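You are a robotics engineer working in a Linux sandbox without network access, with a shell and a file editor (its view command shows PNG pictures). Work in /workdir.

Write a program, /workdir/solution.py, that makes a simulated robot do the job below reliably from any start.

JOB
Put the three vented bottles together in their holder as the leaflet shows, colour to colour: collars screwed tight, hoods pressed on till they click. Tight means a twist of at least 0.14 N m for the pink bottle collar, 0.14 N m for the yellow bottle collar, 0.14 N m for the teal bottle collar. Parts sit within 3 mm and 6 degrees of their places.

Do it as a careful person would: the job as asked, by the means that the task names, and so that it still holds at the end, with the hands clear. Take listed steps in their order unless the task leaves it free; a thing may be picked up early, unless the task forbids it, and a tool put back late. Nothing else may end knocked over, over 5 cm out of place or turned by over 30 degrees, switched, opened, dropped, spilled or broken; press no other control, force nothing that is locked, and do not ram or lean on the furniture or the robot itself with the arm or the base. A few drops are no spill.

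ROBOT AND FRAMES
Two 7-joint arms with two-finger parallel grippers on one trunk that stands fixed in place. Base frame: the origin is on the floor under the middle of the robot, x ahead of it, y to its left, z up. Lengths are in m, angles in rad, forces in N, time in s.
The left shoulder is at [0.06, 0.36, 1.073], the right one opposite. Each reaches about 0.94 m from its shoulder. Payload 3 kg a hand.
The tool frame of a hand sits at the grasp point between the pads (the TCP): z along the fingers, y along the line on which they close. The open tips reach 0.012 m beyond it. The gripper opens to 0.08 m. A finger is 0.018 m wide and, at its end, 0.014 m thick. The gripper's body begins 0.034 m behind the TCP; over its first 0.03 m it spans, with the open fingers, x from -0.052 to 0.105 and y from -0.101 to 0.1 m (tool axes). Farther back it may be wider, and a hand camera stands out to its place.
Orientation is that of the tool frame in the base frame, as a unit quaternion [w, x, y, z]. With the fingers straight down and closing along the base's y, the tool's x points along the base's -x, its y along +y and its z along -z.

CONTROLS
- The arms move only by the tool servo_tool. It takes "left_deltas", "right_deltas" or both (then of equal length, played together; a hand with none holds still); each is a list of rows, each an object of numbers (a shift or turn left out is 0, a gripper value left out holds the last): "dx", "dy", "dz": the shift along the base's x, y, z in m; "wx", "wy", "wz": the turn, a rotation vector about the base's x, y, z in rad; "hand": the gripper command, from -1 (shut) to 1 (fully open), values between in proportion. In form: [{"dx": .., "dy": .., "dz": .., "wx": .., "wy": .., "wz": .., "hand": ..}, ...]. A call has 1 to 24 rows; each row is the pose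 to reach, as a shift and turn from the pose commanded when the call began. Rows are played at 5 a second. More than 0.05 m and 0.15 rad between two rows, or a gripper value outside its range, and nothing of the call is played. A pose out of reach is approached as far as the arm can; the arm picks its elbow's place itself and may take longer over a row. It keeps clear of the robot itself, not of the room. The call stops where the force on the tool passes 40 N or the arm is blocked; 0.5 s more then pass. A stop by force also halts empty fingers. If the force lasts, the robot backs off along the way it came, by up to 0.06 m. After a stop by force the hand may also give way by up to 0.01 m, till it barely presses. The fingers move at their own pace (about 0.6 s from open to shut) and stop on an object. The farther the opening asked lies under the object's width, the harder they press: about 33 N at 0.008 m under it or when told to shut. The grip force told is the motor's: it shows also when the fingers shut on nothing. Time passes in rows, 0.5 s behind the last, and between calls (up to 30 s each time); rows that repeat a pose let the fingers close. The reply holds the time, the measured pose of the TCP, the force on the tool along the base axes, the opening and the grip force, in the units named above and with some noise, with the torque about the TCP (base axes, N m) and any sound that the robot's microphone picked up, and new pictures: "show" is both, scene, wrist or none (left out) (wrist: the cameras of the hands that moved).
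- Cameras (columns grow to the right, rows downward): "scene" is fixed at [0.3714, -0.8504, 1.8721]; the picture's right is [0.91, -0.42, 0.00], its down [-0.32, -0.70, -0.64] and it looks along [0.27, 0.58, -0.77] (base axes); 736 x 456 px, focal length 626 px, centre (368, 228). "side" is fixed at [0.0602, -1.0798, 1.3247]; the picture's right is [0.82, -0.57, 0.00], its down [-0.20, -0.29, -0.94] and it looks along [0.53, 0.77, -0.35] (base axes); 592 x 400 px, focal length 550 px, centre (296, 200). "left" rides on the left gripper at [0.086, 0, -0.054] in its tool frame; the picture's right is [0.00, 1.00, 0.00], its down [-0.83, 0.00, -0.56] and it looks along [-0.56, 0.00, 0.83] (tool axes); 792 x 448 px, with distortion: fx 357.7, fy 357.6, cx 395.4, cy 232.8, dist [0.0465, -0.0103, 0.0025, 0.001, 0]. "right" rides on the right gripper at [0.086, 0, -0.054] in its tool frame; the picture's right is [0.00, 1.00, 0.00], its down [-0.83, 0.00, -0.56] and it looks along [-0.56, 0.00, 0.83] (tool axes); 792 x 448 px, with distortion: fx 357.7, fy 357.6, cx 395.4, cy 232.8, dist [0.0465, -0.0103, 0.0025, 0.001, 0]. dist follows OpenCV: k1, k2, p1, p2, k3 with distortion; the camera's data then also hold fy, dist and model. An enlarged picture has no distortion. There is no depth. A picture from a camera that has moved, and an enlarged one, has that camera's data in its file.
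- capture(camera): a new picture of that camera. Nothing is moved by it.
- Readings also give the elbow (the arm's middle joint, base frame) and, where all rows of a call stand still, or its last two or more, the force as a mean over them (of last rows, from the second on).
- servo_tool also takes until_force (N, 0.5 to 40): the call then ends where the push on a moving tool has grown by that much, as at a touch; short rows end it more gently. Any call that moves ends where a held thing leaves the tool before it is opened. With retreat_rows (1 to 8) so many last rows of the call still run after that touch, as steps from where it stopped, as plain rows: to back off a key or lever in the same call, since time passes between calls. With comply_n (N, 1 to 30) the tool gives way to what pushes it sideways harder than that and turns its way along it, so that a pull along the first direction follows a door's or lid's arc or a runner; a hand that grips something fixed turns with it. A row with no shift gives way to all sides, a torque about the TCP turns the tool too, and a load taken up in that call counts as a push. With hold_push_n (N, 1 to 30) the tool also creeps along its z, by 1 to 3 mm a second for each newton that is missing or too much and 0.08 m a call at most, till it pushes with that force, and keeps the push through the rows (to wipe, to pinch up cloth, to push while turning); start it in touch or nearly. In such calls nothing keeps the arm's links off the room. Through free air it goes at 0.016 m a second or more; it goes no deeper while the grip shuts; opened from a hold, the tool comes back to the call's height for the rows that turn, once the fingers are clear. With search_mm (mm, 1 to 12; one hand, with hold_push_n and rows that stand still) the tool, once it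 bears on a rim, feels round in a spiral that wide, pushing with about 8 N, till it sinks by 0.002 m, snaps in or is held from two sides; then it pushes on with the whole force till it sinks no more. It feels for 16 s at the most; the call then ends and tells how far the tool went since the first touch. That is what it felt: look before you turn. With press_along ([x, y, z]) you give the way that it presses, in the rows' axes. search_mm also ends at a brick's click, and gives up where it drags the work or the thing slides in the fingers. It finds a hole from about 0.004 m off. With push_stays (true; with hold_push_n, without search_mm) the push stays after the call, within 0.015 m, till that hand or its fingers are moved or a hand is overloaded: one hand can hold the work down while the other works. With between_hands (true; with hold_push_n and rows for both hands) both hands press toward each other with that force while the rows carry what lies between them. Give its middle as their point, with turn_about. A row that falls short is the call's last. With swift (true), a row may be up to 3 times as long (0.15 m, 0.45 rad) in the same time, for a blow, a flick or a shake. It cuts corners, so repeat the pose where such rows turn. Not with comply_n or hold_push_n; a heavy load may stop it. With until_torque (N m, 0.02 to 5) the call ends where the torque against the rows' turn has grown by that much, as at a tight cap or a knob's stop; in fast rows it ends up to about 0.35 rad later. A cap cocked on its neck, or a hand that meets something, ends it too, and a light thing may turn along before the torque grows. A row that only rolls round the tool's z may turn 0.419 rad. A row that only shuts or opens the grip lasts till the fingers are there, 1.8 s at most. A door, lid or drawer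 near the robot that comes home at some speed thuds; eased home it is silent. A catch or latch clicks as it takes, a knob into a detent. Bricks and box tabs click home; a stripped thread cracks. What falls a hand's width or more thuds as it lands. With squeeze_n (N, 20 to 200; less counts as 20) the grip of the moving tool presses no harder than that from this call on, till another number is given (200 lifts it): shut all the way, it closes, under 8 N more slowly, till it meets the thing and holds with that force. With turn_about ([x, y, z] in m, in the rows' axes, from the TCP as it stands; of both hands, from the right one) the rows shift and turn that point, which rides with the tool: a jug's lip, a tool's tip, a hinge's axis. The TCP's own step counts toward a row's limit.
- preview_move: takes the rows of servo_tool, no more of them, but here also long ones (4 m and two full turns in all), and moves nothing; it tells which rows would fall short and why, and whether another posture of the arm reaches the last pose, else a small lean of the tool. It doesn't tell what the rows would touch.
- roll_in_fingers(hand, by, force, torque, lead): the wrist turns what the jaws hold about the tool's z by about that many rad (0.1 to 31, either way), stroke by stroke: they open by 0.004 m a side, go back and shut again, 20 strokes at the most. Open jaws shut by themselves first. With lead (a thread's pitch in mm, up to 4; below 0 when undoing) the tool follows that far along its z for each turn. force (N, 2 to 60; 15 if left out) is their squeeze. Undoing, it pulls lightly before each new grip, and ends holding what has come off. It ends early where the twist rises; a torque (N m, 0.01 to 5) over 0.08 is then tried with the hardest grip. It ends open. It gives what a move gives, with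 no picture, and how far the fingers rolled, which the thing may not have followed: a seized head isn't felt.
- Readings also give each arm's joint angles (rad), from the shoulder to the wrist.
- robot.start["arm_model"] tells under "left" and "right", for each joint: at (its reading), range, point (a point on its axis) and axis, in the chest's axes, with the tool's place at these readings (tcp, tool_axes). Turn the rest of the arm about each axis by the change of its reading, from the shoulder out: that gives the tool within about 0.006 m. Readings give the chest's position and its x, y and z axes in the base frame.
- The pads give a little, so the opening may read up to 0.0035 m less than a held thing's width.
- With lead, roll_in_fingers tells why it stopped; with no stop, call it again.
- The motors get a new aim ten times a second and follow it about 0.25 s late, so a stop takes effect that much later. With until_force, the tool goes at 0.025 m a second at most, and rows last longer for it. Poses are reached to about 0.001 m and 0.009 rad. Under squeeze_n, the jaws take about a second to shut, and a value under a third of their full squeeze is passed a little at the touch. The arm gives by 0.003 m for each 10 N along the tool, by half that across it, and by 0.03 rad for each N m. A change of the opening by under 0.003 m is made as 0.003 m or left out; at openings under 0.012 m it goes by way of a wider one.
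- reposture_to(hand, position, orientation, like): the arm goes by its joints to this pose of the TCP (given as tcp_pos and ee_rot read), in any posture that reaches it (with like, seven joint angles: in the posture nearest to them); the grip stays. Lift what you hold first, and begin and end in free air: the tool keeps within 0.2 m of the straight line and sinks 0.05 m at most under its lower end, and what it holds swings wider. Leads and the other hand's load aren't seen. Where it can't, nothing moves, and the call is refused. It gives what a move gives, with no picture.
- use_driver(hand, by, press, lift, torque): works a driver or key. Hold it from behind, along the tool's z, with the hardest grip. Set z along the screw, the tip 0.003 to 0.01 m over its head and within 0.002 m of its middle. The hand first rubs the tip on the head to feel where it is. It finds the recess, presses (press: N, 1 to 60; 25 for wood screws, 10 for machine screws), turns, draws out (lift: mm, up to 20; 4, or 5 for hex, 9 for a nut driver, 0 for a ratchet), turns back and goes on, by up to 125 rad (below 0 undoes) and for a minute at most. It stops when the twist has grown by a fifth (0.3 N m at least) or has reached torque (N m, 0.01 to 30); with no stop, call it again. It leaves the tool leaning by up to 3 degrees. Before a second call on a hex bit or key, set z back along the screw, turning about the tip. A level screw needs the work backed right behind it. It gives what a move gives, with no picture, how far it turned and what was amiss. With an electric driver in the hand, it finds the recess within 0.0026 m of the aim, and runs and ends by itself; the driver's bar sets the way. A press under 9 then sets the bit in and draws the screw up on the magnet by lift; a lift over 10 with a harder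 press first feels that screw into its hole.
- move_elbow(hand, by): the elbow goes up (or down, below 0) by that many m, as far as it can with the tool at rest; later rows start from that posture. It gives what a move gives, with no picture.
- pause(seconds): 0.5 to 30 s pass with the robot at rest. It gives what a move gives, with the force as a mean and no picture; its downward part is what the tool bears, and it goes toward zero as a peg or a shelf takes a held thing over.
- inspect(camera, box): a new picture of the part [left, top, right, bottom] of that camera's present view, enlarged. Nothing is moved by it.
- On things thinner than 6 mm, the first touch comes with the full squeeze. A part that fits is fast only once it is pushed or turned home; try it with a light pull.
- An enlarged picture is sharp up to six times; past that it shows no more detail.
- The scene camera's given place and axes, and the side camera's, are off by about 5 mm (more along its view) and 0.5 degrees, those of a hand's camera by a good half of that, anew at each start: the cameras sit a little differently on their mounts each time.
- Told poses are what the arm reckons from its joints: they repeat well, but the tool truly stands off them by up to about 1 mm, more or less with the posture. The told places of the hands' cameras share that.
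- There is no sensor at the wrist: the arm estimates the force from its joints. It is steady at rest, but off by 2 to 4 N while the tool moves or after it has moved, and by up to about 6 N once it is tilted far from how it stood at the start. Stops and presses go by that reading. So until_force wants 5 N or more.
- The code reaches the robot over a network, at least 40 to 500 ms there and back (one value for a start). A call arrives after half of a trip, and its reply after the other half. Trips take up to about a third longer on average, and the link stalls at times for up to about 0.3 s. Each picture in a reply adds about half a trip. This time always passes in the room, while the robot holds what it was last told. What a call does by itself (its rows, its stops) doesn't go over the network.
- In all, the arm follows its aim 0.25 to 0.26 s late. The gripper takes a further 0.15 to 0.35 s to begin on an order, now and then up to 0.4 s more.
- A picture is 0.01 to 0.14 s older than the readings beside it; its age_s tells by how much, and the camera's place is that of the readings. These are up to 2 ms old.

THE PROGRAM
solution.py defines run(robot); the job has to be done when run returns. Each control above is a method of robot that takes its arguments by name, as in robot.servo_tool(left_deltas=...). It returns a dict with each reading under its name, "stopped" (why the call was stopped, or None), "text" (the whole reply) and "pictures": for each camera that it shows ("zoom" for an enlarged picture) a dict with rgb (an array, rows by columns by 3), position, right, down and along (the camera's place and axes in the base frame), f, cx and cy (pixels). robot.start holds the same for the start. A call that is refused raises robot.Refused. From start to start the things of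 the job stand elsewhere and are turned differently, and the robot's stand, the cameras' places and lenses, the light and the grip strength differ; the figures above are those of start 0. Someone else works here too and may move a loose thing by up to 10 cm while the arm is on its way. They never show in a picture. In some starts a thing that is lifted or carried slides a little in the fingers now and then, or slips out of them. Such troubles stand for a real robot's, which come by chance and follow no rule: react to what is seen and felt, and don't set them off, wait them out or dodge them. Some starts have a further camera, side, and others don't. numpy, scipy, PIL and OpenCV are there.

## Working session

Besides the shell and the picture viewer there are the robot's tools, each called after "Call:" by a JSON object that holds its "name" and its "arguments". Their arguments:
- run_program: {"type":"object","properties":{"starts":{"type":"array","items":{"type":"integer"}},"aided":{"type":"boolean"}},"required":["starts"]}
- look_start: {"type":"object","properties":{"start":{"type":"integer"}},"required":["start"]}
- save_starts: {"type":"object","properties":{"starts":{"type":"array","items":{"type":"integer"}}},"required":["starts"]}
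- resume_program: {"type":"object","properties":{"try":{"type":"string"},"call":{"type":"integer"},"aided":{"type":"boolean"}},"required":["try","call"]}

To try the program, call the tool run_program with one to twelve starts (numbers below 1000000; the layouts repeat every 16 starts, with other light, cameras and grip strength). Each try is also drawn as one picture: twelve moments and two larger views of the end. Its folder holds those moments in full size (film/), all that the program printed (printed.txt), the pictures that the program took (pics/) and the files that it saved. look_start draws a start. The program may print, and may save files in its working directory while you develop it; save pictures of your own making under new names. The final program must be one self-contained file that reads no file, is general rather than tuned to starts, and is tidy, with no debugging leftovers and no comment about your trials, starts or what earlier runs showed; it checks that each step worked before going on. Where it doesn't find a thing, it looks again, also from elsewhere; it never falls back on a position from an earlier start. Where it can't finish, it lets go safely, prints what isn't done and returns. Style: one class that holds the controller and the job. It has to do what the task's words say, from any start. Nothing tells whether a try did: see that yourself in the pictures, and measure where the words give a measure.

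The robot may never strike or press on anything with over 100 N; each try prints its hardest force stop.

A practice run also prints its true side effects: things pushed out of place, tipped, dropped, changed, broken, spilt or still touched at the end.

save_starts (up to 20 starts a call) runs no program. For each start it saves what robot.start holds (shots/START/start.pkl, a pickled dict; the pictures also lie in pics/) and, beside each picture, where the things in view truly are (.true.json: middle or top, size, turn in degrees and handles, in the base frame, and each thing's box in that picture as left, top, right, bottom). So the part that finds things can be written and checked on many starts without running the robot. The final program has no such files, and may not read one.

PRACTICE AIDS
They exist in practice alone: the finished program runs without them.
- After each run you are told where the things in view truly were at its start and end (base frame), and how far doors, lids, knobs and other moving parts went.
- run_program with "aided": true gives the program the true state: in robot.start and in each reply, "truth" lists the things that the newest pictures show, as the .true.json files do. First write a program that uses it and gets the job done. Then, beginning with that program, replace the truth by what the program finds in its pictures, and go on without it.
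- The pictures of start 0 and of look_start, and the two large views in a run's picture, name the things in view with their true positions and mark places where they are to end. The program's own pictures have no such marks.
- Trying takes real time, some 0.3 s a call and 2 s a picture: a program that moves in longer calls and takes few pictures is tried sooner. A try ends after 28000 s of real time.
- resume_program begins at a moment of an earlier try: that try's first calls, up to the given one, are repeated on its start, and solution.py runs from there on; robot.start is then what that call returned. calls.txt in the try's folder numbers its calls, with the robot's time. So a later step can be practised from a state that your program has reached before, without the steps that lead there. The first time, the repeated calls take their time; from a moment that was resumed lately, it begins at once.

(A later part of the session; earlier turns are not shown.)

```bash
cd /workdir/dev; cat head.py vconst.py motion.py
```

```text
"""Assemble three vented bottles in their holder, in the order of the leaflet."""
from contextlib import suppress
from functools import cache
from itertools import islice, permutations, product
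from types import SimpleNamespace as Record

import cv2
import numpy as np
from scipy.optimize import least_squares
from scipy.spatial.transform import Rotation

HANDS = ("left", "right")
SIDE = {"left": 1.0, "right": -1.0}
COLOURS = ("pink", "yellow", "teal")
STEPS = ("bottle", "vent", "teat", "collar", "hood")
LAID_ON = ("vent", "teat")
UP = np.array([0.0, 0.0, 1.0])

# The arm: shoulder to wrist at full stretch, and the wrist's offsets from the TCP.
ARM_LENGTH, WRIST_BACK, WRIST_ASIDE = 0.719, 0.207, 0.088
# Turn of the hand from the line shoulder-TCP that the last joint allows with a margin.
YAW_RANGE = {"left": (-3.3, 1.6), "right": (-1.6, 3.3)}
TILTS = np.radians([0, 5, 10, -10, 15, 20, -20, 25, 30, -30, 35, 40, -40, 45, -45, 50, -50, 55, -55, 60, -60])
# A hand's camera in tool axes, and the direction in which it sees best past the fingers.
CAMERA_AT, CAMERA_AIM = np.array([0.086, 0.0, -0.054]), np.array([-0.47, 0.0, 0.883])

# Furniture of the job; heights count from the table top.
TABLE = 0.74
HOLDER_SIZE, HOLDER_TOP = (0.105, 0.275), 0.036
WELL_PITCH, WELL_BACK, DOT_FRONT = 0.09, 0.012, 0.035
TRAYS = ((("vent", "teat", "collar"), (0.268, 0.238)), (("bottle", "hood"), (0.268, 0.198)))
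TRAY_FLOOR, TRAY_RIM = 0.004, 0.014
RACK_SIZE, RACK_TOP, RACK_PLATE, RACK_PITCH = (0.25, 0.056), 0.057, 0.004, 0.085
# The leaflet's board: how far its foot is behind the holder; its width, height and run per rise.
LEAFLET_BACK, LEAFLET_WIDTH, LEAFLET_TOP, LEAFLET_LEAN = 0.175, 0.42, 0.25, 0.57
TRAVEL = 0.195

# Each part is round; its origin is the middle of the face that it stands on.
# seat: height of the origin in the holder; entry: way down over what is there already;
# middle: height of its coloured patch; bulk: stacked cylinders (radius, bottom, top);
# grip: height of the pads' contact; gap: jaw opening to approach with;
# held: openings that mean it is in the jaws; pinches: other places to take it (height, radius);
# rights: leans, in degrees, from which it settles upright; rests: leans at which it can lie.
PARTS = {
    "bottle": Record(seat=0.008, entry=0.028, middle=0.058, bulk=((0.026, 0.0, 0.074), (0.02, 0.074, 0.086)),
                     grip=0.080, gap=0.058, held=(0.035, 0.043), squeeze=30, rights=(0,), rests=(90,),
                     pinches=((0.058, 0.0255), (0.04, 0.0255), (0.08, 0.021), (0.02, 0.0255))),
    "vent": Record(seat=0.094, entry=0.048, middle=-0.002,
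                   bulk=((0.004, -0.048, 0.0), (0.0196, -0.005, 0.002), (0.009, 0.0, 0.0135)),
                   grip=0.011, gap=0.034, held=(0.014, 0.021), squeeze=25, rights=(), rests=(72, 90, 137),
                   pinches=((-0.018, 0.006), (-0.03, 0.006), (0.012, 0.01), (-0.042, 0.006))),
    "teat": Record(seat=0.096, entry=0.014, middle=0.011,
                   bulk=((0.0195, 0.0, 0.003), (0.016, 0.0, 0.018), (0.006, 0.0, 0.034)),
                   grip=0.029, gap=0.028, held=(0.003, 0.013), squeeze=20, rights=(0, 10, 20, 30, 40), rests=(118,),
                   pinches=((0.031, 0.008), (0.027, 0.011), (0.023, 0.014), (0.018, 0.016), (0.012, 0.018),
                            (0.004, 0.0195))),
    "collar": Record(seat=0.089, entry=0.041, middle=0.0105, bulk=((0.0255, 0.0, 0.021),),
                     grip=0.010, gap=0.059, held=(0.046, 0.054), squeeze=30, rights=(0, 10, 20, 30, 40), rests=(87,),
                     pinches=((0.009, 0.0255), (0.014, 0.0255), (0.005, 0.0255))),
    "hood": Record(seat=0.1025, entry=0.028, middle=0.016, bulk=((0.025, 0.0, 0.036),),
                   grip=0.012, gap=0.060, held=(0.043, 0.053), squeeze=20, rights=(0, 10, 20, 30, 38), rests=(86,),
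                   pinches=((0.009, 0.025), (0.016, 0.025))),
}
# How far a collar runs down its thread, in m and in rad.
COLLAR_TRAVEL, COLLAR_TURN = 0.004, 9.2
# The jaw opening with which the hand swings back round a collar.
TURNING_GAP = 0.062
# How often the job turns to one part before it gives that part up.
TRIES = 24
# The cost of a plan that can't be carried out.
NO_WAY = 1e3


class Setback(Exception):
    """A step did not work out as expected; the job looks again and retries."""


class BottleJob:
    """The robot's controller and the job."""

    def __init__(self, robot):
        self.robot = robot
        self.readings = dict(robot.start)
        self.aim = {hand: self.pose(hand) for hand in HANDS}
        self.shoulder = {hand: np.array(robot.start["arm_model"][hand]["point"][0])
                         + robot.start["chest position"] for hand in HANDS}
        self.gains = {hand: np.ones(3, np.float32) for hand in HANDS}
        self.mounts = {hand: np.zeros(6) for hand in HANDS}
        self.clicked = self.fell = False
        self.busy, self.load = HANDS[0], None
        self.bad_poses = []
        self.holder = self.layout = self.leaflet = None
        self.slots = {}
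        self.trays = []
        self.rack = None
        self.parts = []

# Colours, once a picture is balanced on the table top: soft boxes of hue, saturation and
# least brightness. The boxes for GLARE catch what strong light has washed out.
TABLE_TINT = np.array([0.86, 1.0, 0.865])
LIT, GLARE, ANY_HUE = (15, 35), (215, 230), (-2, -1, 400, 401)
CREAM = ((24, 32, 58, 72), (0.08, 0.14, 0.34, 0.41), LIT)
TINTS = {
    "pink": [((305, 320, 356, 365), (0.14, 0.26, 0.7, 0.8), LIT), ((290, 305, 356, 365), (0.06, 0.12, 1, 2), GLARE)],
    "yellow": [((33, 38, 60, 68), (0.57, 0.65, 1, 2), LIT), ((40.5, 43, 60, 68), (0.33, 0.45, 1, 2), LIT),
               ((40, 43, 62, 70), (0.22, 0.28, 1, 2), GLARE)],
    "teal": [((155, 167, 184, 191), (0.22, 0.34, 1, 2), LIT)],
    "blue": [((184, 194, 224, 232), (0.16, 0.3, 1, 2), LIT), ((174, 180, 224, 232), (0.05, 0.11, 0.3, 0.36), GLARE)],
    "cream": [CREAM],
    "pale": [CREAM, (ANY_HUE, (-2, -1, 0.14, 0.2), GLARE)],
    "table": [((72, 88, 145, 160), (0.06, 0.1, 0.24, 0.3), LIT)],
    "glass": [(ANY_HUE, (-2, -1, 0.09, 0.13), (70, 100))],
}
# Outlines of the round parts as convex pieces, each a list of (radius, height).
PROFILES = {
    "dot": [[(0.010, 0.0)]],
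    "bottle": [[(0.023, 0.0), (0.025, 0.003), (0.0253, 0.066), (0.021, 0.074)], [(0.02, 0.074), (0.02, 0.086)]],
    "vent": [[(0.0196, 0.0), (0.0196, 0.0018)], [(0.0087, 0.0018), (0.0087, 0.0128)]],
    "tube": [[(0.0037, -0.048), (0.0037, 0.0)], [(0.0155, -0.0055), (0.0155, 0.0)]],
    "teat": [[(0.0195, 0.0), (0.0195, 0.002)],
             [(0.016, 0.002), (0.016, 0.009), (0.0137, 0.015), (0.0088, 0.020)],
             [(0.0055, 0.020), (0.0055, 0.0306), (0.002, 0.033)]],
    "collar": [[(0.0252, 0.0), (0.0254, 0.015), (0.0245, 0.016)], [(0.0215, 0.016), (0.0215, 0.0207)]],
    "hood": [[(0.0247, 0.0), (0.0249, 0.019), (0.0239, 0.025), (0.022, 0.030), (0.015, 0.034), (0.008, 0.036)]],
}
BAND = [(0.0257, 0.0518), (0.0257, 0.065)]

# The open ends of hollow parts: radius, height and the way along the axis that they face.
MOUTHS = {"collar": ((0.016, 0.0207, 1), (0.0203, 0.0, -1)), "hood": ((0.0224, 0.0, -1),)}
    # ------------------------------------------------------------------ motion

    @staticmethod
    def attitude(yaw, tilt=0.0):
        """Tool axes for level jaws: fingers down, leaning forward by tilt, turned by yaw."""
        c, s, ct, st = np.cos(yaw), np.sin(yaw), np.cos(tilt), np.sin(tilt)
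        return np.array([[-c * ct, -s, c * st], [-s * ct, c, s * st], [-st, 0.0, -ct]])

    def pose(self, hand):
        w, x, y, z = self.readings[hand + "_ee_rot"]
        return np.array(self.readings[hand + "_tcp_pos"]), Rotation.from_quat([x, y, z, w]).as_matrix()

    def opening(self, hand):
        return self.readings[hand + "_opening"]

    def bearing(self, hand, point):
        return np.arctan2(point[1] - self.shoulder[hand][1], point[0] - self.shoulder[hand][0])

    def unwind(self, hand, point, yaw):
        """The same yaw, counted so that it lies in the last joint's range."""
        middle = self.bearing(hand, point) + np.mean(YAW_RANGE[hand])
        return middle + (yaw - middle + np.pi) % (2 * np.pi) - np.pi

    def angles(self, hand):
        """Yaw and tilt of the commanded pose."""
        point, axes = self.aim[hand]
        return self.unwind(hand, point, np.arctan2(-axes[0, 1], axes[1, 1])), np.arctan2(-axes[2, 0], -axes[2, 2])

    def rows(self, hand, poses):
        """Poses as shifts and turns from the commanded pose; a turn may grow past half a circle."""
        (point, axes), rows, last = self.aim[hand], [], np.zeros(3)
        for place, turned in poses:
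            turn = Rotation.from_matrix(turned @ axes.T).as_rotvec()
            if np.linalg.norm(turn - last) > np.pi:
                turn *= 1 - 2 * np.pi / np.linalg.norm(turn)
            rows.append(dict(zip(("dx", "dy", "dz", "wx", "wy", "wz"), np.r_[place - point, turn].tolist())))
            last = turn
        return rows

    def servo(self, hand, poses, gap=None, **options):
        """Play one call through the given poses and keep track of the commanded pose."""
        rows = self.rows(hand, poses)
        if gap is not None:
            rows = [dict(row, hand=gap / 0.04 - 1) for row in rows]
        try:
            reply = self.robot.servo_tool(**{hand + "_deltas": rows}, **options)
        except self.robot.Refused as refusal:
            raise Setback(str(refusal)) from refusal
        self.readings.update(reply)
        self.clicked |= "snap" in reply["text"]
        measured, asked = self.pose(hand), poses[-1]
        miss = measured[0] - asked[0]
        twist = Rotation.from_matrix(measured[1] @ asked[1].T).as_rotvec()
        if reply["stopped"] or "hold_push_n" in options or np.linalg.norm(np.r_[miss, twist / 8]) > 0.004:
            self.aim[hand] = measured
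        else:
            self.aim[hand] = asked[0] + 0.3 * miss, Rotation.from_rotvec(0.3 * twist).as_matrix() @ asked[1]
        return reply

    def way(self, hand, goals, step, swing):
        """Poses at even steps along straight lines through goals (point, yaw, tilt)."""
        point, axes = self.aim[hand]
        here, poses = np.r_[point, self.angles(hand), np.arcsin(axes[2, 1])], []
        for point, yaw, tilt in goals:
            there = np.r_[point, yaw, tilt, 0.0]
            count = int(max(np.linalg.norm((there - here)[:3]) / step, np.abs(there - here)[3:].sum() / swing)) + 1
            for x, y, z, turn, lean, roll in np.linspace(here, there, count + 1)[1:]:
                rolled = Rotation.from_rotvec(roll * np.array([np.cos(turn), np.sin(turn), 0.0])).as_matrix()
                poses.append((np.array([x, y, z]), rolled @ self.attitude(turn, lean)))
            here = there
        return poses

    def is_at(self, hand, point, axes, within):
        there, turned = self.pose(hand)
        return max(np.linalg.norm(there - point), Rotation.from_matrix(turned.T @ axes).magnitude() / 16) < within

    def move(self, hand, *goals, gap=None, step=0.04, **options):
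        """Go through goals as far as the arm follows; returns why the robot stopped it, if it did."""
        poses = self.way(hand, goals, step, 0.14)
        while poses:
            batch, poses = poses[:22], poses[22:]
            stopped = self.servo(hand, batch, gap, **options)["stopped"]
            if stopped or not self.is_at(hand, *batch[-1], 0.009):
                return stopped
        return None

    def arrive(self, hand, *goals, **options):
        """Move through goals; a last one that is blocked or out of reach is noted as a bad pose."""
        point, wanted = goals[-1][0], self.attitude(*goals[-1][1:])
        for way in (goals, goals[-1:]):
            stopped = self.move(hand, *way, **options)
            if stopped:
                break
            if self.is_at(hand, point, wanted, 0.004):
                return
            self.note("again", miss=self.pose(hand)[0] - point)
        self.bad_poses.append((hand, point, wanted))
        raise Setback(stopped or "the arm fell short")

    def shift(self, hand, by, **options):
        return self.move(hand, (self.aim[hand][0] + by, *self.angles(hand)), **options)

    @staticmethod
    def route(start, end):
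        """The goals that lead from one goal to another: up to the travel height, across and down."""
        (origin, yaw0, tilt0), (point, yaw, tilt), goals = start, end, []
        height = TABLE + TRAVEL + 0.07 * max(abs(tilt) - 0.3, abs(tilt0) - 0.3, 0)
        if np.linalg.norm((point - origin)[:2]) > 0.02 or abs(yaw - yaw0) + abs(tilt - tilt0) > 0.1:
            if origin[2] < height - 0.01:
                goals.append((np.r_[origin[:2], height], yaw0, tilt0))
            if point[2] < height - 0.01:
                goals.append((np.r_[point[:2], height], yaw, tilt))
        return goals + [end]

    def travel(self, hand, point, yaw, tilt, gap=None):
        """Go to a pose over the top of everything; an arm that sticks on the way starts afresh."""
        for afresh in (False, True):
            if afresh:
                self.regroup(hand)
            stopped = self.move(hand, *self.route((self.aim[hand][0], *self.angles(hand)), (point, yaw, tilt)), gap=gap)
            if stopped:
                raise Setback(stopped)
            if self.is_at(hand, point, self.attitude(yaw, tilt), 0.02):
                break

    def out_of_reach(self, hand, stops):
        """The first of the planned poses that the robot says the arm would not get to, if there is one."""
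        goals = [(self.aim[hand][0], *self.angles(hand))]
        for stop in stops:
            goals += self.route(goals[-1], (stop.point, stop.yaw, stop.tilt))
            pose = hand, stop.point, self.attitude(stop.yaw, stop.tilt)
            rows = {hand + "_deltas": self.rows(hand, self.way(hand, goals[1:], 0.5, 0.8))}
            with suppress(self.robot.Refused):
                if not self.failures(*pose) and "fall short" in self.robot.preview_move(**rows)["text"]:
                    return pose
        return None

    def check_way(self, hand, *stops):
        """Clear the way and see that the arm gets to each planned pose, if need be from a fresh posture."""
        self.take_turn(hand)
        if self.out_of_reach(hand, stops):
            self.regroup(hand)
            if pose := self.out_of_reach(hand, stops):
                self.bad_poses += 4 * [pose]
                raise Setback("it is out of reach that way")

    def failures(self, hand, point, axes):
        return sum(hand == other and np.linalg.norm(point - there) < 0.03 and np.trace(axes.T @ turned) > 2.9
                   for other, there, turned in self.bad_poses)

    def jaws(self, hand, gap, **options):
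        return self.servo(hand, [self.aim[hand]], gap, **options)

    def rest_place(self, hand):
        return np.r_[self.shoulder[hand][:2] + [0.36, 0.08 * SIDE[hand]], TABLE + 0.3]

    def regroup(self, hand):
        """Rise, and let the robot bring the arm to its rest place in a posture like its first."""
        self.note("regroup")
        self.shift(hand, max(TABLE + 0.3 - self.aim[hand][0][2], 0) * UP)
        with suppress(self.robot.Refused):
            self.readings.update(self.robot.reposture_to(hand=hand, position=self.rest_place(hand).tolist(),
                                                         orientation=[0, 0, 1, 0],
                                                         like=self.robot.start[hand + "_joint angles"]))
            self.aim[hand] = self.pose(hand)

    def park(self, hand):
        """Take the hand out of the other's way."""
        if np.linalg.norm(self.aim[hand][0] - self.rest_place(hand)) > 0.03:
            self.travel(hand, self.rest_place(hand), 0.0, 0.0)

    def take_turn(self, hand):
        self.busy = hand
        self.park(HANDS[1 - HANDS.index(hand)])
```

```bash
cd /workdir/dev; cat plan.py
```

```text
    # ---------------------------------------------------------------- planning

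    def stack(self, well):
        return sorted((part for part in self.parts if part.well == well), key=lambda part: STEPS.index(part.kind))

    def obstacles(self, skip=()):
        """All that stands about, as rounded boxes: x, y, yaw, half sizes, radius, bottom, top."""
        def box(frame, along, across, half_x, half_y, bottom, top):
            x, y, _ = frame.at + frame.axes @ (along, across, 0)
            return x, y, np.arctan2(frame.axes[1, 0], frame.axes[0, 0]), half_x, half_y, 0, TABLE + bottom, TABLE + top

        holder = self.footing(self.holder)
        boxes = [box(holder, 0, 0, 2, 2, -1, 0), box(holder, 0, 0, *np.divide(HOLDER_SIZE, 2), -1, HOLDER_TOP)]
        heights = np.r_[0, np.geomspace(0.012, LEAFLET_TOP + 0.03, 10)]
        boxes += [box(self.leaflet, LEAFLET_LEAN * low + 0.1, 0, 0.103, LEAFLET_WIDTH / 2 + 0.01, -1, high)
                  for low, high in zip(heights, heights[1:])]
        for tray in self.trays:
            x, y = np.divide(tray.size, 2)
            boxes.append(box(tray, 0, 0, x, y, -1, TRAY_FLOOR - 0.001))
            for side in (-1, 1):
                boxes += [box(tray, side * (x - 0.003), 0, 0.003, y, -1, TRAY_RIM),
                          box(tray, 0, side * (y - 0.003), x, 0.003, -1, TRAY_RIM)]
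        x, y = np.divide(RACK_SIZE, 2)
        boxes.append(box(self.rack, 0, 0, x, y, RACK_TOP - RACK_PLATE, RACK_TOP))
        boxes += [box(self.rack, side * (x - 0.003), 0, 0.003, y, -1, RACK_TOP) for side in (-1, 1)]
        return np.concatenate([boxes] + [self.bulk(part) for part in self.parts
                                         if not part.astray and not any(part is other for other in skip)])

    def bulk(self, part):
        """The rounded boxes that a part takes up."""
        boxes, aslant = [], np.hypot(*part.axes[:2, 2])
        for radius, bottom, top in PARTS[part.kind].bulk:
            ends = part.at + np.outer((bottom, top), part.axes[:, 2])
            x, y, _ = ends[1] - ends[0]
            boxes.append((*ends.mean(axis=0)[:2], np.arctan2(y, x), np.hypot(x, y) / 2, 0, radius,
                          ends[:, 2].min() - radius * aslant, ends[:, 2].max() + radius * aslant))
        return np.array(boxes)

    @staticmethod
    @cache
    def hand_hull(gap):
        """Points on the fingers, body, camera and wrist, in tool axes."""
        points = [(x, side * (gap / 2 + y * (0.014 + 0.75 * max(-0.007 - z, 0))), z)
                  for side in (-1, 1) for x in (-0.009, 0.009) for y in (0, 0.5, 1)
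                  for z in np.linspace(0.012, -0.03, 8)]
        points += [(x, y, -0.034) for x in np.linspace(-0.03, 0.03, 5) for y in np.linspace(-0.1, 0.1, 15)]
        points += [(x, 0, -0.034) for x in np.linspace(-0.025, 0.025, 11)]
        points += [(x, y, z) for x, z in ((-0.052, -0.043), (0.06, -0.036), (0.075, -0.036), (0.09, -0.036),
                                          (0.105, -0.036)) for y in np.linspace(-0.025, 0.025, 4)]
        points += [(x, y, -0.064) for x in (-0.052, 0.105) for y in (-0.025, 0, 0.025)]
        points += [(0.06 * np.cos(turn), 0.06 * np.sin(turn), z) for z in (-0.12, -0.18, -0.24) for turn in range(6)]
        return np.array(points)

    @staticmethod
    def clearance(points, boxes):
        """Least distance from the points to the boxes; negative inside one."""
        low, high = points.min(axis=0) - 0.05, points.max(axis=0) + 0.05
        reach = (np.hypot(boxes[:, 3], boxes[:, 4]) + boxes[:, 5])[:, None]
        near = ((boxes[:, :2] + reach > low[:2]) & (boxes[:, :2] - reach < high[:2])).all(axis=1)
        x, y, yaw, half_x, half_y, radius, bottom, top = boxes[near].T
        dx, dy, z = points[:, :1] - x, points[:, 1:2] - y, points[:, 2:]
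        along = np.abs(dx * np.cos(yaw) + dy * np.sin(yaw)) - half_x
        across = np.abs(dy * np.cos(yaw) - dx * np.sin(yaw)) - half_y
        aside = np.where((along < 0) & (across < 0), np.maximum(along, across),
                         np.hypot(np.maximum(along, 0), np.maximum(across, 0))) - radius
        return np.maximum(aside, np.maximum(z - top, bottom - z)).min(initial=1.0)

    def slack(self, hand, point, axes):
        """How far the arm is from full stretch in this pose."""
        lever = self.shoulder[hand] - point + WRIST_BACK * axes[:, 2]
        along = lever @ axes[:, 2]
        return ARM_LENGTH - np.hypot(np.linalg.norm(lever - along * axes[:, 2]) - WRIST_ASIDE, along)

    def can_turn(self, hand, point, yaw, tilt):
        """Whether the last joint allows this yaw; a hand that leans sideways turns part of the way by the others."""
        turn = yaw - self.bearing(hand, point)
        return YAW_RANGE[hand][0] - 0.02 < turn + 0.9 * tilt * np.sin(turn) < YAW_RANGE[hand][1] + 0.02

    def grasp_point(self, part, yaw, tilt):
        """The TCP that puts the pads on a part's axis, their corners no lower along it than when upright."""
        axes, axis = self.attitude(yaw, tilt), part.axes[:, 2]
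        height = PARTS[part.kind].grip + 0.006 * (abs(axis @ axes[:, 2]) - 1) + 0.009 * abs(axis @ axes[:, 0])
        return part.at + height * axis - 0.006 * axes[:, 2]

    def pose_cost(self, hand, point, axes, gap, boxes):
        """What speaks against a pose and the way to it along the fingers: stretch, tight places, failures."""
        slack = self.slack(hand, point, axes)
        if slack < 0.005:
            return np.inf
        hull = self.hand_hull(gap) @ axes.T + point
        room = self.clearance(np.concatenate([hull - back * axes[:, 2] for back in (0, 0.02, 0.045, 0.075)]), boxes)
        if room < 0.001:
            return np.inf
        return ((max(0.03 - slack, 0) / 0.018) ** 2 + (max(0.0065 - room, 0) / 0.003) ** 2
                + 3 * self.failures(hand, point, axes))

    def stance(self, hand, part, slant, boxes):
        """The best yaw and tilt in which a hand takes a part with its fingers aslant to the part's axis."""
        lean, heading = self.lean(part), np.arctan2(part.axes[1, 2], part.axes[0, 2])
        low, high = self.bearing(hand, part.at) + np.array(YAW_RANGE[hand])
        if lean < 0.15:
            choices = [(yaw, slant) for yaw in np.arange(low, high + 0.01, 0.1)]
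        else:
            choices = [(self.unwind(hand, part.at, heading), slant - lean),
                       (self.unwind(hand, part.at, heading + np.pi), slant + lean)]
        best = Record(cost=np.inf)
        for yaw, tilt in sorted(choices, key=lambda choice: abs(choice[0])):
            cost = 0.25 * abs(yaw) + 0.5 * (tilt / 0.26) ** 2
            if cost < best.cost and self.can_turn(hand, part.at, yaw, tilt) and abs(tilt) < 1.1:
                point = self.grasp_point(part, yaw, tilt)
                cost += self.pose_cost(hand, point, self.attitude(yaw, tilt), PARTS[part.kind].gap, boxes)
                if cost < best.cost:
                    best = Record(cost=cost, point=point, yaw=yaw, tilt=tilt)
        return best

    def plan(self, loose):
        """The next carry for these parts of a kind: straight to a well, or first to a place in between."""
        kind = loose[0].kind
        wells, spot = self.open_wells(kind), self.free_spot(kind)
        places = {index: (part, [part]) for index, part in enumerate(loose)}
        places.update({well: (self.thing(kind, None, self.seat(kind, well)), self.stack(well)) for well in wells})
        places["spot"] = (self.thing(kind, None, spot), [])
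        awkward = [index for index, part in enumerate(loose)
                   if self.ways_out(part) or self.lean(part) > (1.6 if kind == "vent" else 0.7)]

        @cache
        def stance(place, hand, slant):
            return self.stance(hand, places[place][0], slant, self.obstacles(places[place][1]))

        def carry(start, end):
            best = Record(cost=NO_WAY)
            for slant, hand in product(TILTS, () if start in awkward else HANDS):
                if 0.5 * (slant / 0.26) ** 2 < best.cost and stance(start, hand, slant).cost < best.cost:
                    pick, put = stance(start, hand, slant), stance(end, hand, slant)
                    if pick.cost + put.cost < best.cost:
                        best = Record(cost=pick.cost + put.cost, hand=hand, pick=pick, put=put,
                                      goal=places[end][0].at, well=None if end == "spot" else end)
            return best

        plans = {}
        for (index, part), well in product(enumerate(loose), wells):
            if part.colour in (None, well):
                plan = carry(index, well)
                if plan.cost > 2.0 and np.linalg.norm(spot - part.at) > 0.01:
                    relay = carry(index, "spot")
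                    relay.cost += carry("spot", well).cost + 2.0
                    plan = min(plan, relay, key=lambda option: option.cost)
                plan.part, plans[index, well] = part, plan
        count = len({well for _, well in plans}) if loose[0].colour else min(len(loose), len(wells))
        matchings = [[plans.get(pair) for pair in zip(order, chosen)]
                     for order in permutations(range(len(loose)), count) for chosen in permutations(wells, count)]
        matching = min((m for m in matchings if all(m)), key=lambda m: sum(plan.cost for plan in m))
        return min(matching, key=lambda option: option.cost)

    def open_wells(self, kind):
        """The wells that wait for a part of this kind."""
        return [well for well in COLOURS
                if [part.fast for part in self.stack(well)] == [True] * STEPS.index(kind)]

    def free_spot(self, kind=None, skip=()):
        """Where a part can wait: a vent in an empty hole of the rack, the others where both hands reach."""
        if kind == "vent":
            holes = [self.rack.at + self.rack.axes @ (step * RACK_PITCH, 0, RACK_TOP) for step in (0, -1, 1)]
            return min(holes, key=lambda hole: sum(np.linalg.norm(part.at - hole) < 0.03 and not part.astray
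                                                   for part in self.parts))
        boxes = self.obstacles(skip)
        spots = [self.layout.at + self.layout.axes @ (back, left, 0)
                 for back in (-0.125, -0.16) for left in np.linspace(-0.08, 0.08, 9)]
        return min(spots, key=lambda spot: abs(spot[1]) - 3 * spot[0]
                   - 100 * min(self.clearance(spot[None] + 0.003 * UP, boxes[boxes[:, 7] > TABLE + 0.004]), 0.05))

    def ways_out(self, part):
        """The shifts that free a part from under the rack's plate: into the tray, or out over its rim."""
        x, y, z = ((self.body(part) - self.rack.at) @ self.rack.axes).T
        edge, across = RACK_SIZE[1] / 2, self.rack.axes[:, 1]
        if z.max() > RACK_TOP + 0.004 or not ((np.abs(x) < RACK_SIZE[0] / 2) & (np.abs(y) < edge + 0.003)).any():
            return []
        return [(edge + 0.007 - y.min()) * across + 0.002 * UP, -(edge + 0.007 + y.max()) * across + 0.012 * UP]

    def grasps(self, part):
        """The ways to pinch a part as it lies, the simplest first; slant is the tilt that would make it upright."""
        axis, body, options = part.axes[:, 2], self.body(part), []
        aslant, along = np.hypot(*axis[:2]), (body - part.at) @ axis
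        heading = np.arctan2(*(axis if aslant > 0.1 else self.rack.axes[:, 1])[1::-1])
        places = [(rank, height, radius, depth, margin)
                  for rank, (height, radius) in enumerate(PARTS[part.kind].pinches)
                  for depth in np.arange(0.004, 0.0115 + 0.4 * radius, 0.003) for margin in (0.012, 0.007)]
        for hand, turn, tilt in product(HANDS, np.radians(range(0, 360, 15)), np.radians(range(-65, 46, 5))):
            yaw, skew = self.unwind(hand, part.at, heading + turn), abs(np.sin(turn)) * aslant
            if not self.can_turn(hand, part.at, yaw, tilt):
                continue
            ahead = self.attitude(yaw, tilt)[:, 2]
            slant = (tilt + np.copysign(self.lean(part), np.cos(turn)) + np.pi) % (2 * np.pi) - np.pi
            rear, ends = (body @ ahead).min(), (along.min(), along.max())
            for rank, height, radius, depth, margin in places:
                point = part.at + height * axis - depth * ahead
                gap = margin + 2 * radius * np.sqrt(1 - skew ** 2) + 2 * skew * max(abs(height - end) for end in ends)
                if gap < 0.08 and point @ ahead - rear < 0.031:
                    cost = (0.5 * abs(tilt) + 0.15 * abs(yaw) + 0.3 * rank + (150 * depth) ** 2 + 12 * skew
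                            + 300 * (0.012 - margin))
                    options.append(Record(part=part, hand=hand, point=point, yaw=yaw, tilt=tilt, slant=slant,
                                          height=height, depth=depth, gap=round(gap, 3), cost=cost))
        return sorted(options, key=lambda grasp: grasp.cost)

    def plan_draw(self, part):
        """How to pinch a part under the rack's plate and slide it out, all the way or part of it."""
        boxes, ways, best = self.obstacles([part]), self.ways_out(part), Record(cost=np.inf)
        for grasp in self.grasps(part):
            if grasp.cost > best.cost:
                break
            axes = self.attitude(grasp.yaw, grasp.tilt)
            start = grasp.cost + self.pose_cost(grasp.hand, grasp.point, axes, grasp.gap, boxes)
            for way, share in product(ways, (1.0, 0.6)):
                cost = start + 2 * (1 - share) + 40 * np.linalg.norm(way)
                for step in (share, share / 2):
                    if cost < best.cost:
                        cost += self.pose_cost(grasp.hand, grasp.point + step * way, axes, grasp.gap, boxes) / 2
                if cost < best.cost:
                    best = Record(**{**vars(grasp), "cost": cost, "way": share * way})
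        if best.cost == np.inf:
            part.astray = True
            raise Setback("no hand reaches it under the rack")
        return best

    def plan_release(self, grasp, spot, boxes, limit):
        """How to let go of a pinched part at a spot: so that it settles upright, lies better or at least lies free."""
        hand, kind, shape, best = grasp.hand, grasp.part.kind, PARTS[grasp.part.kind], None
        as_it_is = (np.degrees(self.lean(grasp.part)),) if np.linalg.norm(spot - grasp.part.at) > 0.06 else ()
        for degrees in shape.rights + shape.rests + as_it_is:
            lean, lying = np.copysign(np.radians(degrees), grasp.slant), degrees not in shape.rights
            tilt, axis = grasp.slant - lean, np.array([np.sin(lean), 0.0, np.cos(lean)])
            axes, body = self.attitude(0.0, tilt), self.body(self.thing(kind, None, np.zeros(3), self.frame(axis)))
            reach = grasp.height * axis - grasp.depth * axes[:, 2] - (body[:, 0].mean(), 0, body[:, 2].min())
            drop = max(0.005 - (self.hand_hull(grasp.gap) @ axes[2]).min() - reach[2], 0.0)
            if (not -1.5 < tilt < 1.0 or drop > (0.002 if kind == "bottle" else 0.006 if lying else 0.025)
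                    or abs(lean) > self.lean(grasp.part) + 0.4):
                continue
            for turn in np.arange(*YAW_RANGE[hand], 0.2):
                yaw, outward = self.bearing(hand, spot) + turn, np.cos(turn) * np.sign(tilt)
                cost = (2 * abs(lean) + 80 * drop + 0.1 * abs(yaw) + tilt ** 2 * (1.3 - outward)
                        + lying * (8 + np.cos(turn) * np.sign(lean)))
                if cost < limit and (abs(tilt) < 1.05 or outward > 0.6):
                    point = spot + reach[0] * np.array([np.cos(yaw), np.sin(yaw), 0.0]) + (reach[2] + drop) * UP
                    cost += self.pose_cost(hand, point, self.attitude(yaw, tilt), grasp.gap, boxes)
                    if cost < limit:
                        limit = cost
                        best = Record(cost=cost, point=point, yaw=yaw, tilt=tilt, spot=spot, degrees=degrees)
        return best

    def plan_righting(self, part):
        """How to bring a fallen or hemmed-in part to the free spot; if no hand gets at it, a neighbour goes first."""
        loose = [other for other in self.parts if other is part or not (
            other.well or other.astray or other.kind == "vent" or self.ways_out(other))]
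        for mover in sorted(loose, key=lambda other: np.linalg.norm(other.at - part.at)):
            if self.clearance(self.body(part), self.bulk(mover)) > 0.035:
                continue
            boxes, spot, best = self.obstacles([mover]), self.free_spot(skip=[mover]), Record(cost=NO_WAY)
            for grasp in self.grasps(mover):
                if grasp.cost > best.cost:
                    break
                cost = grasp.cost + self.pose_cost(grasp.hand, grasp.point, self.attitude(grasp.yaw, grasp.tilt),
                                                   grasp.gap, boxes)
                if cost < best.cost:
                    release = self.plan_release(grasp, spot, boxes, best.cost - cost)
                    if release:
                        best = Record(**{**vars(grasp), "cost": cost + release.cost, "release": release})
            if best.cost < NO_WAY:
                return best
        part.astray = True
        raise Setback("no hand gets at it")

    def plan_strokes(self, collar):
        """Hand, tilt and range of yaw for the longest easy strokes round a collar."""
        boxes, best = self.obstacles(self.stack(collar.well)), Record(cost=np.inf)
        for tilt, hand in product(np.radians([0, 3, 6, 9, 12, 16, 20]), HANDS):
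            if 8 * tilt + 1 > best.cost:
                break
            yaws = self.bearing(hand, collar.at) + np.arange(YAW_RANGE[hand][0], YAW_RANGE[hand][1] + 0.01, 0.1)
            costs = np.array([self.pose_cost(hand, self.grasp_point(collar, yaw, tilt), self.attitude(yaw, tilt),
                                             TURNING_GAP, boxes) for yaw in yaws])
            for low in range(len(yaws)):
                for high in range(low + 6, min(low + 27, len(yaws))):
                    cost = (costs[low:high + 1].max() + 8 * tilt + 3.0 / (yaws[high] - yaws[low])
                            + 0.2 * abs(yaws[high] + yaws[low]))
                    if cost < best.cost:
                        best = Record(cost=cost, hand=hand, tilt=tilt, start=yaws[high], end=yaws[low])
        if best.cost == np.inf:
            raise Setback("no hand can turn it")
        return best
```

```bash
cd /workdir/dev; cat skills.py
```

```text
    # ------------------------------------------------------------------ skills

    def holds(self, hand, part):
        low, high = PARTS[part.kind].held
        return low < self.opening(hand) < high and self.readings[hand + "_grasp_force"] > 3

    def view_from(self, hand, point, yaw, tilt, back, gap=None):
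        """Stand back from a TCP position along the fingers and take a picture."""
        self.travel(hand, point - back * self.attitude(yaw, tilt)[:, 2], yaw, tilt, gap)
        return self.look(hand)

    def reach_in(self, hand, point, yaw, tilt):
        """Bring the open jaws round a part, feeling the last of the way."""
        self.arrive(hand, (point - 0.04 * self.attitude(yaw, tilt)[:, 2], yaw, tilt))
        self.arrive(hand, (point, yaw, tilt), step=0.005, until_force=7)

    def let_go(self, hand, gap):
        """Open the jaws and draw the fingers back."""
        self.jaws(hand, min(max(gap, self.opening(hand) + 0.012), 0.08))
        self.load = None
        self.shift(hand, -0.07 * self.aim[hand][1][:, 2], step=0.02)

    def lift(self, load):
        self.load = load
        stopped = self.shift(load.hand, 0.012 * UP, step=0.006)
        if stopped:
            raise Setback(stopped)

    def note_grip(self, plan, held):
        """Keep a held part's pose in the axes of the tool."""
        point, axes = self.pose(plan.hand)
        plan.offset, plan.turn = axes.T @ (held.at - point), axes.T @ held.axes

    def pick(self, plan):
        """Close in on a part by the pictures, grip it, see how it sits in the fingers and lift it."""
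        hand, part, yaw, tilt = plan.hand, plan.part, plan.pick.yaw, plan.pick.tilt
        shape, planned = PARTS[part.kind], part.at.copy()
        for back in (0.085, 0.04):
            view = self.view_from(hand, self.grasp_point(part, yaw, tilt), yaw, tilt, back, shape.gap)
            if not self.spot(view, part) or np.linalg.norm(part.at - planned) > 0.008:
                raise Setback("it is not where it was")
        self.reach_in(hand, self.grasp_point(part, yaw, tilt), yaw, tilt)
        self.jaws(hand, 0.0, squeeze_n=shape.squeeze)
        if not self.holds(hand, part):
            raise Setback("the jaws missed it")
        view = self.look(hand)
        jaw = view.tool[1][:, 1]
        held = self.thing(part.kind, part.colour, part.at - jaw * (jaw @ (part.at - view.tool[0])), part.axes)
        held.bare = part.bare
        if part.kind == "teat":
            held.axes = (np.eye(3) + min(self.opening(hand) / 0.0098 - 1, 0) * np.outer(jaw, jaw)) @ held.axes
        found = self.fit([view], held, self.freedom(0.001, lean=0.003, squash=0.05), 10)
        self.note_grip(plan, found if found.support > 0.4 else held)
        self.note("pick", found=found, held=held, plan=plan)
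        self.lift(plan)

    def spot_held(self, view, plan):
        """See whether the part is still in the fingers, and how far it has sunk or swung between the pads."""
        point, axes = view.tool
        held = self.thing(plan.part.kind, plan.part.colour, point + axes @ plan.offset, axes @ plan.turn)
        held.bare = True
        slides, pads = np.zeros((5, 7)), point + 0.006 * axes[:, 2]
        slides[:2, :3] = 0.0005 * axes[:, 1], 0.002 * UP
        slides[2, 6] = 0.05 if held.kind == "teat" else 0.004
        slides[3, :6] = 0.04 * np.r_[np.cross(axes[:, 1], held.at - pads), axes[:, 1]]
        slides[4, :6] = 0.005 * np.r_[np.cross(axes[:, 0], held.at - pads), axes[:, 0]]
        far = self.fit([view], held, slides * np.c_[[1, 4, 1, 5, 4]], 40)
        sunk = self.fit([view], held, slides[:3], 10)
        swung = max((self.fit([view], start, slides, 10) for start in (held, far)), key=lambda fit: fit.support)
        found = swung if swung.support > sunk.support + (0.22 if sunk.seen > 0.5 else 0.5) else sunk
        self.note("held", found=found, held=held, plan=plan)
        if max(sunk.support, swung.support) < 0.35:
            raise Setback("it is not to be seen in the fingers")
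        self.note_grip(plan, found)

    def spot_seat(self, view, kind, well):
        """Where a part is to end: in its well, or on the axis of what is there already."""
        expected = self.seat(kind, well)
        if not self.track_holder(view) and not self.track_holder(self.view_of(view.hand, self.dot(well), 0.27)):
            self.find_holder()
        goal, stack = self.seat(kind, well), self.stack(well)
        if np.linalg.norm(goal - expected) > 0.01:
            raise Setback("the holder is not where it was")
        if stack:
            base = next(part for part in stack if part.kind == ("collar" if kind == "hood" else "bottle"))
            found = self.fit([view], base, self.freedom(0.001), 6)
            if found.support > 0.4 and np.linalg.norm((found.at - goal)[:2]) < 0.003:
                base.at = found.at
            goal[:2] = base.at[:2]
        return goal

    def put(self, plan):
        """Carry the held part over its goal, aim by the picture and lower it; if it catches, aim anew."""
        hand, part, yaw, tilt = plan.hand, plan.part, plan.put.yaw, plan.put.tilt
        for _ in range(2):
            point = plan.goal - self.attitude(yaw, tilt) @ plan.offset
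            rise = max(TABLE + TRAVEL - point[2], 0.08)
            back = rise / np.cos(tilt / 2)
            view = self.view_from(hand, point + max(rise - 0.01 - back * np.cos(tilt), 0) * UP, yaw, tilt, back)
            if not self.holds(hand, part):
                raise Setback("it left the fingers")
            self.spot_held(view, plan)
            if plan.well:
                plan.goal = self.spot_seat(view, part.kind, plan.well)
            upright = np.arctan2(-plan.turn[0, 2], -plan.turn[2, 2])
            if abs(upright - tilt) > 0.025:
                tilt = np.clip(upright, -1.1, 1.1)
            if self.lower(plan, yaw, tilt):
                return
            self.shift(hand, (PARTS[part.kind].entry + 0.01) * UP, step=0.015)
        raise Setback("it does not go down")

    def lower(self, plan, yaw, tilt):
        """Set the held part down by feel; says whether it got as far as it should."""
        hand, kind = plan.hand, plan.part.kind
        point = plan.goal - self.attitude(yaw, tilt) @ plan.offset
        entry = point + (PARTS[kind].entry + 0.008) * UP
        self.arrive(hand, (np.r_[point[:2], max(self.aim[hand][0][2], entry[2])], yaw, tilt), (entry, yaw, tilt))
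        self.clicked = False
        self.move(hand, (point - 0.004 * UP, yaw, tilt), step=0.005, until_force=6)
        short = self.pose(hand)[0][2] - point[2]
        self.note("lower", short=short, plan=plan)
        if plan.well and kind not in ("bottle", "teat") and 0.003 < short < 0.012:
            for radius in (0.0015, 0.0025):
                if short > 0.0012:
                    self.wiggle(hand, radius)
                    short = self.pose(hand)[0][2] - point[2]
                    self.note("wiggle", short=short, plan=plan)
        if not self.holds(hand, plan.part):
            raise Setback("it left the fingers")
        return short < {"teat": 0.013, "bottle": 0.025}.get(kind, 0.003) if plan.well else short < 0.004

    def wiggle(self, hand, radius):
        """Circle under a light push, to ease a part off the rim that it has caught on."""
        point, axes = self.aim[hand]
        ring = [(point + step, axes) for step in self.lathe([(radius, 0.0)], np.arange(13) * np.pi / 4)]
        self.servo(hand, ring + 2 * [(point, axes)], hold_push_n=5, press_along=[0, 0, -1])

    def press(self, hand):
        """Push the held hood down till it clicks: with a rising steady force, then with firmer strokes."""
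        for push in (9, 16, 23, 30, 30):
            if not self.clicked:
                self.servo(hand, [self.aim[hand]] * 5, 0.0, hold_push_n=push, press_along=[0, 0, -1], squeeze_n=200)
                self.note("press", push=push, clicked=self.clicked)
        for step in (0.0015, 0.003):
            if not self.clicked:
                self.shift(hand, 0.002 * UP)
                self.shift(hand, -0.022 * UP, step=step, until_force=34)
                self.note("press", step=step, clicked=self.clicked)
        return self.clicked

    def is_seated(self, view, part, well):
        """Whether a view shows the part straight and down on its seat; if so it joins that stack."""
        model = self.thing(part.kind, part.colour, self.spot_seat(view, part.kind, well))
        model.well = well
        found = self.fit([view], model, self.freedom(0.002, 0.001, 0.15 if part.kind in LAID_ON else 0.03), 12)
        self.note("seated", found=found, goal=model.at)
        if (found.support < (0.33 if part.kind == "bottle" else 0.5) or self.lean(found) > 0.08
                or np.linalg.norm((found.at - model.at)[:2]) > 0.0025 or abs(found.at[2] - model.at[2]) > 0.0025):
            return False
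        part.at, part.axes, part.well = np.r_[found.at[:2], model.at[2]], np.eye(3), well
        part.bare = part.astray = False
        part.fast, part.turned = part.kind not in ("collar", "hood"), 0.0
        return True

    def carry(self, plan):
        """Take a part to its goal and see that it stays there."""
        hand, part = plan.hand, plan.part
        self.check_way(hand, plan.pick, plan.put)
        part.astray = True
        self.pick(plan)
        self.put(plan)
        part.at, part.axes, part.bare = plan.goal, np.eye(3), False
        part.clicked = bool(plan.well) and part.kind == "hood" and self.press(hand)
        self.let_go(hand, PARTS[part.kind].gap)
        view = self.look(hand)
        if not (self.is_seated(view, part, plan.well) if plan.well else self.spot(view, part)):
            raise Setback("it did not stay as it was put")
        part.astray = False

    def pinch(self, grasp):
        """Take a part as it lies, closing the jaws no farther than it needs."""
        hand, part, yaw, tilt, point = grasp.hand, grasp.part, grasp.yaw, grasp.tilt, grasp.point
        part.astray, planned = True, part.at + grasp.height * part.axes[:, 2]
        view = self.view_from(hand, point, yaw, tilt, 0.075, grasp.gap)
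        if not self.ways_out(part):
            there = self.spot(view, part)
            point = point + part.at + grasp.height * part.axes[:, 2] - planned
            if not there or np.linalg.norm(point - grasp.point) > 0.008:
                raise Setback("it is not where it was")
        self.reach_in(hand, point, yaw, tilt)
        for gap in np.arange(grasp.gap - 0.008, max(grasp.gap - 0.04, 0.0085), -0.0035):
            self.jaws(hand, gap if gap > 0.012 else 0.0, squeeze_n=20)
            if self.readings[hand + "_grasp_force"] > 8 and self.opening(hand) > 0.003:
                self.note("pinch")
                self.note_grip(grasp, part)
                return
        raise Setback("the jaws missed it")

    def draw_out(self, part):
        """Slide a part out from under the rack's plate."""
        grasp = self.plan_draw(part)
        self.note("draw", grasp=grasp)
        hand, yaw, tilt = grasp.hand, grasp.yaw, grasp.tilt
        self.check_way(hand, grasp)
        self.pinch(grasp)
        start = self.aim[hand][0]
        self.move(hand, (start + grasp.way * (0.1, 0.1, 1), yaw, tilt), (start + grasp.way, yaw, tilt),
                  step=0.005, until_force=10)
        part.at = part.at + (self.pose(hand)[0] - start) * (1, 1, 0)
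        self.note("pinch")
        if self.pose(hand)[0][2] > start[2] + 0.004:
            self.shift(hand, -grasp.way[2] * UP, step=0.005, until_force=6)
        self.let_go(hand, grasp.gap)

    def set_right(self, part):
        """Bring a part, or one in its way, to the free spot, turned as near upright as one grip allows."""
        grasp = self.plan_righting(part)
        hand, end = grasp.hand, grasp.release
        self.note("right", grasp=grasp)
        self.check_way(hand, grasp, end)
        self.pinch(grasp)
        self.lift(grasp)
        self.travel(hand, end.point + 0.06 * UP, end.yaw, end.tilt)
        self.arrive(hand, (end.point + 0.015 * UP, end.yaw, end.tilt), step=0.02)
        self.move(hand, (end.point - 0.001 * UP, end.yaw, end.tilt), step=0.005, until_force=7)
        self.note("pinch")
        grasp.part.at = end.spot
        self.let_go(hand, grasp.gap)

    def press_again(self, hood):
        """Take hold of a hood that sits on its collar without having clicked, and press it home."""
        if not hood.clicked:
            boxes = self.obstacles(self.stack(hood.well))
            stances = [(self.stance(hand, hood, tilt, boxes), hand) for hand in HANDS for tilt in TILTS[:5]]
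            stance, hand = min(stances, key=lambda option: option[0].cost)
            if stance.cost == np.inf:
                raise Setback("no hand reaches it")
            yaw, tilt, gap = stance.yaw, stance.tilt, PARTS["hood"].gap
            self.take_turn(hand)
            view = self.view_from(hand, self.grasp_point(hood, yaw, tilt), yaw, tilt, 0.08, gap)
            hood.at = self.spot_seat(view, "hood", hood.well)
            self.reach_in(hand, self.grasp_point(hood, yaw, tilt), yaw, tilt)
            self.jaws(hand, 0.0, squeeze_n=200)
            self.clicked = False
            hood.clicked = self.holds(hand, hood) and self.press(hand)
            self.let_go(hand, gap)
        hood.fast = hood.clicked

    def stroke(self, hand, around, end, firm):
        """Turn the held collar toward a yaw under a push; gives the turn made and whether the twist stopped it."""
        for force in (5, 11, 17) if firm else (4, 8):
            push = dict(hold_push_n=force, press_along=[0, 0, -1])
            self.servo(hand, [self.aim[hand]] * 2, **push)
        start = self.angles(hand)[0]
        yaws = np.linspace(start, end, int((start - end) / (0.09 if firm else 0.14)) + 2)[1:25]
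        drift = self.aim[hand][0] - around(start)[0]
        poses = [(point + drift, self.attitude(yaw, tilt)) for point, yaw, tilt in map(around, yaws)]
        stopped = self.servo(hand, poses, until_torque=0.24 if firm else 0.5, **push)["stopped"]
        return start - self.angles(hand)[0], "torque" in (stopped or "")

    def screw(self, collar):
        """Run a collar down its thread and tighten it, pushing the bottle down so that it doesn't spin."""
        plan = self.plan_strokes(collar)
        hand, tilt, gap = plan.hand, plan.tilt, TURNING_GAP
        self.note("strokes", plan=plan)
        self.check_way(hand, *[Record(point=self.grasp_point(collar, yaw, tilt), yaw=yaw, tilt=tilt)
                               for yaw in (plan.start, plan.end)])
        middle = np.clip(0.0, plan.end, plan.start)
        view = self.view_from(hand, self.grasp_point(collar, middle, tilt), middle, tilt, 0.07, gap)
        target = self.thing("collar", collar.colour, self.spot_seat(view, "collar", collar.well) - 0.001 * UP)

        def around(yaw):
            return self.grasp_point(target, yaw, tilt), yaw, tilt

        self.arrive(hand, (around(plan.start)[0] - 0.07 * self.attitude(plan.start, tilt)[:, 2], plan.start, tilt))
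        self.reach_in(hand, *around(plan.start))
        self.jaws(hand, 0.0, squeeze_n=200)
        stops, limit, tight = 0, collar.turned + 17, False
        for _ in range(40):
            if tight or collar.turned > limit:
                break
            if self.angles(hand)[0] - plan.end < 0.45 or not self.holds(hand, collar):
                self.jaws(hand, gap)
                self.arrive(hand, *[around(yaw) for yaw in np.linspace(self.angles(hand)[0], plan.start, 8)[1:]])
                self.jaws(hand, 0.0, squeeze_n=200)
            if not self.holds(hand, collar):
                raise Setback("the jaws missed it")
            turn, stopped = self.stroke(hand, around, plan.end, firm=collar.turned > 6.5)
            collar.turned += turn
            stops = (stops + 1 if turn < 0.4 else 1) if stopped else 0
            tight = stops >= (2 if collar.turned > COLLAR_TURN else 6)
            self.note("stroke", turned=collar.turned, stops=stops)
        self.let_go(hand, gap)
        view = self.view_from(hand, self.grasp_point(target, middle, tilt), middle, tilt, 0.07)
        goal = self.spot_seat(view, "collar", collar.well) - COLLAR_TRAVEL * UP
        found = self.fit([view], self.thing("collar", collar.colour, goal), self.freedom(0.0005, 0.003, 0.02), 12)
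        self.note("screwed", found=found, goal=goal)
        collar.at = np.r_[found.at[:2], goal[2]]
        collar.fast = tight and found.support > 0.45 and found.at[2] - goal[2] < 0.0025

    # ----------------------------------------------------------------- the job

    def set_down(self, load):
        """Lower what a hand still holds onto the free spot, or a vent into its rack."""
        hand, part = load.hand, load.part
        tilt = np.clip(np.arctan2(-load.turn[0, 2], -load.turn[2, 2]), -0.7, 0.45)
        axes = self.attitude(0.0, tilt)
        held = self.thing(part.kind, part.colour, axes @ load.offset, axes @ load.turn)
        if part.kind == "vent" and self.lean(held) < 0.15 and self.holds(hand, part):
            point = self.free_spot("vent") - held.at
        else:
            point = self.free_spot() - np.r_[held.at[:2], self.body(held)[:, 2].min()]
        with suppress(Setback):
            self.take_turn(hand)
            self.travel(hand, point + (PARTS[part.kind].entry + 0.012) * UP, 0.0, tilt)
        self.shift(hand, (point[2] - 0.012 - self.aim[hand][0][2]) * UP, step=0.005, until_force=6)

    def free_hand(self):
        """After a setback: set down what the working hand still holds, and draw it back."""
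        hand, load = self.load.hand if self.load else self.busy, self.load
        if load:
            self.fell = True
            with suppress(Setback):
                self.jaws(hand, None)
                if self.opening(hand) > 0.003 and self.readings[hand + "_grasp_force"] > 3:
                    self.set_down(load)
            load.part.at = self.aim[hand][0].copy()
        if load or self.aim[hand][0][2] < TABLE + TRAVEL - 0.02:
            with suppress(Setback):
                self.let_go(hand, 0.0)
        self.load = None

    def find_again(self, part):
        """Find a part whose place is in doubt: on a stack near by, or anywhere else."""
        for well, yaw in product(self.open_wells(part.kind), (0.0, 0.5)):
            seat = self.seat(part.kind, well)
            if part.colour in (None, well) and np.linalg.norm((part.at - seat)[:2]) < 0.045:
                if self.is_seated(self.view_of(self.nearer(seat), seat, 0.17, yaw * np.sign(seat[1]), 0.1), part, well):
                    return
        if not self.relocate(part):
            part.tries += TRIES // 3

    def waiting(self):
        """The parts to turn to next: those that are astray, else those of the first step that isn't through."""
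        parts = [part for part in self.parts if not part.fast and part.tries < TRIES]
        groups = [[part for part in parts if part.astray]]
        for kind in STEPS:
            wells = self.open_wells(kind)
            groups.append([part for part in parts if part.kind == kind
                           and (part.well or any(part.colour in (None, well) for well in wells))])
        return next(filter(None, groups), [])

    def advance(self, parts):
        """Do the next thing for one of the waiting parts."""
        part = min(parts, key=lambda part: (not part.well, part.tries))
        plan = None if part.astray or part.well else self.plan(parts)
        part = plan.part if plan else part
        part.tries += 1
        if part.astray:
            self.find_again(part)
        elif part.well:
            fasten = self.screw if part.kind == "collar" else self.press_again
            fasten(part)
        elif plan.cost < NO_WAY:
            self.note("plan", plan=plan)
            self.carry(plan)
        elif self.ways_out(part):
            self.note("plan", plan=plan)
            self.draw_out(part)
        else:
            self.note("plan", plan=plan)
            self.set_right(part)

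    def run(self):
        try:
            self.survey()
            self.note("survey")
            while parts := self.waiting():
                try:
                    self.advance(parts)
                except Setback as trouble:
                    self.note("SETBACK", why=str(trouble)[:90])
                    self.free_hand()
        except Setback as trouble:
            print("Stopped:", trouble)
        for hand in HANDS:
            with suppress(Setback):
                self.park(hand)
        for well in COLOURS:
            missing = STEPS[sum(part.fast for part in self.stack(well)):]
            print(f"{well} bottle:", "not done: " + ", ".join(missing) if missing else "done")
```

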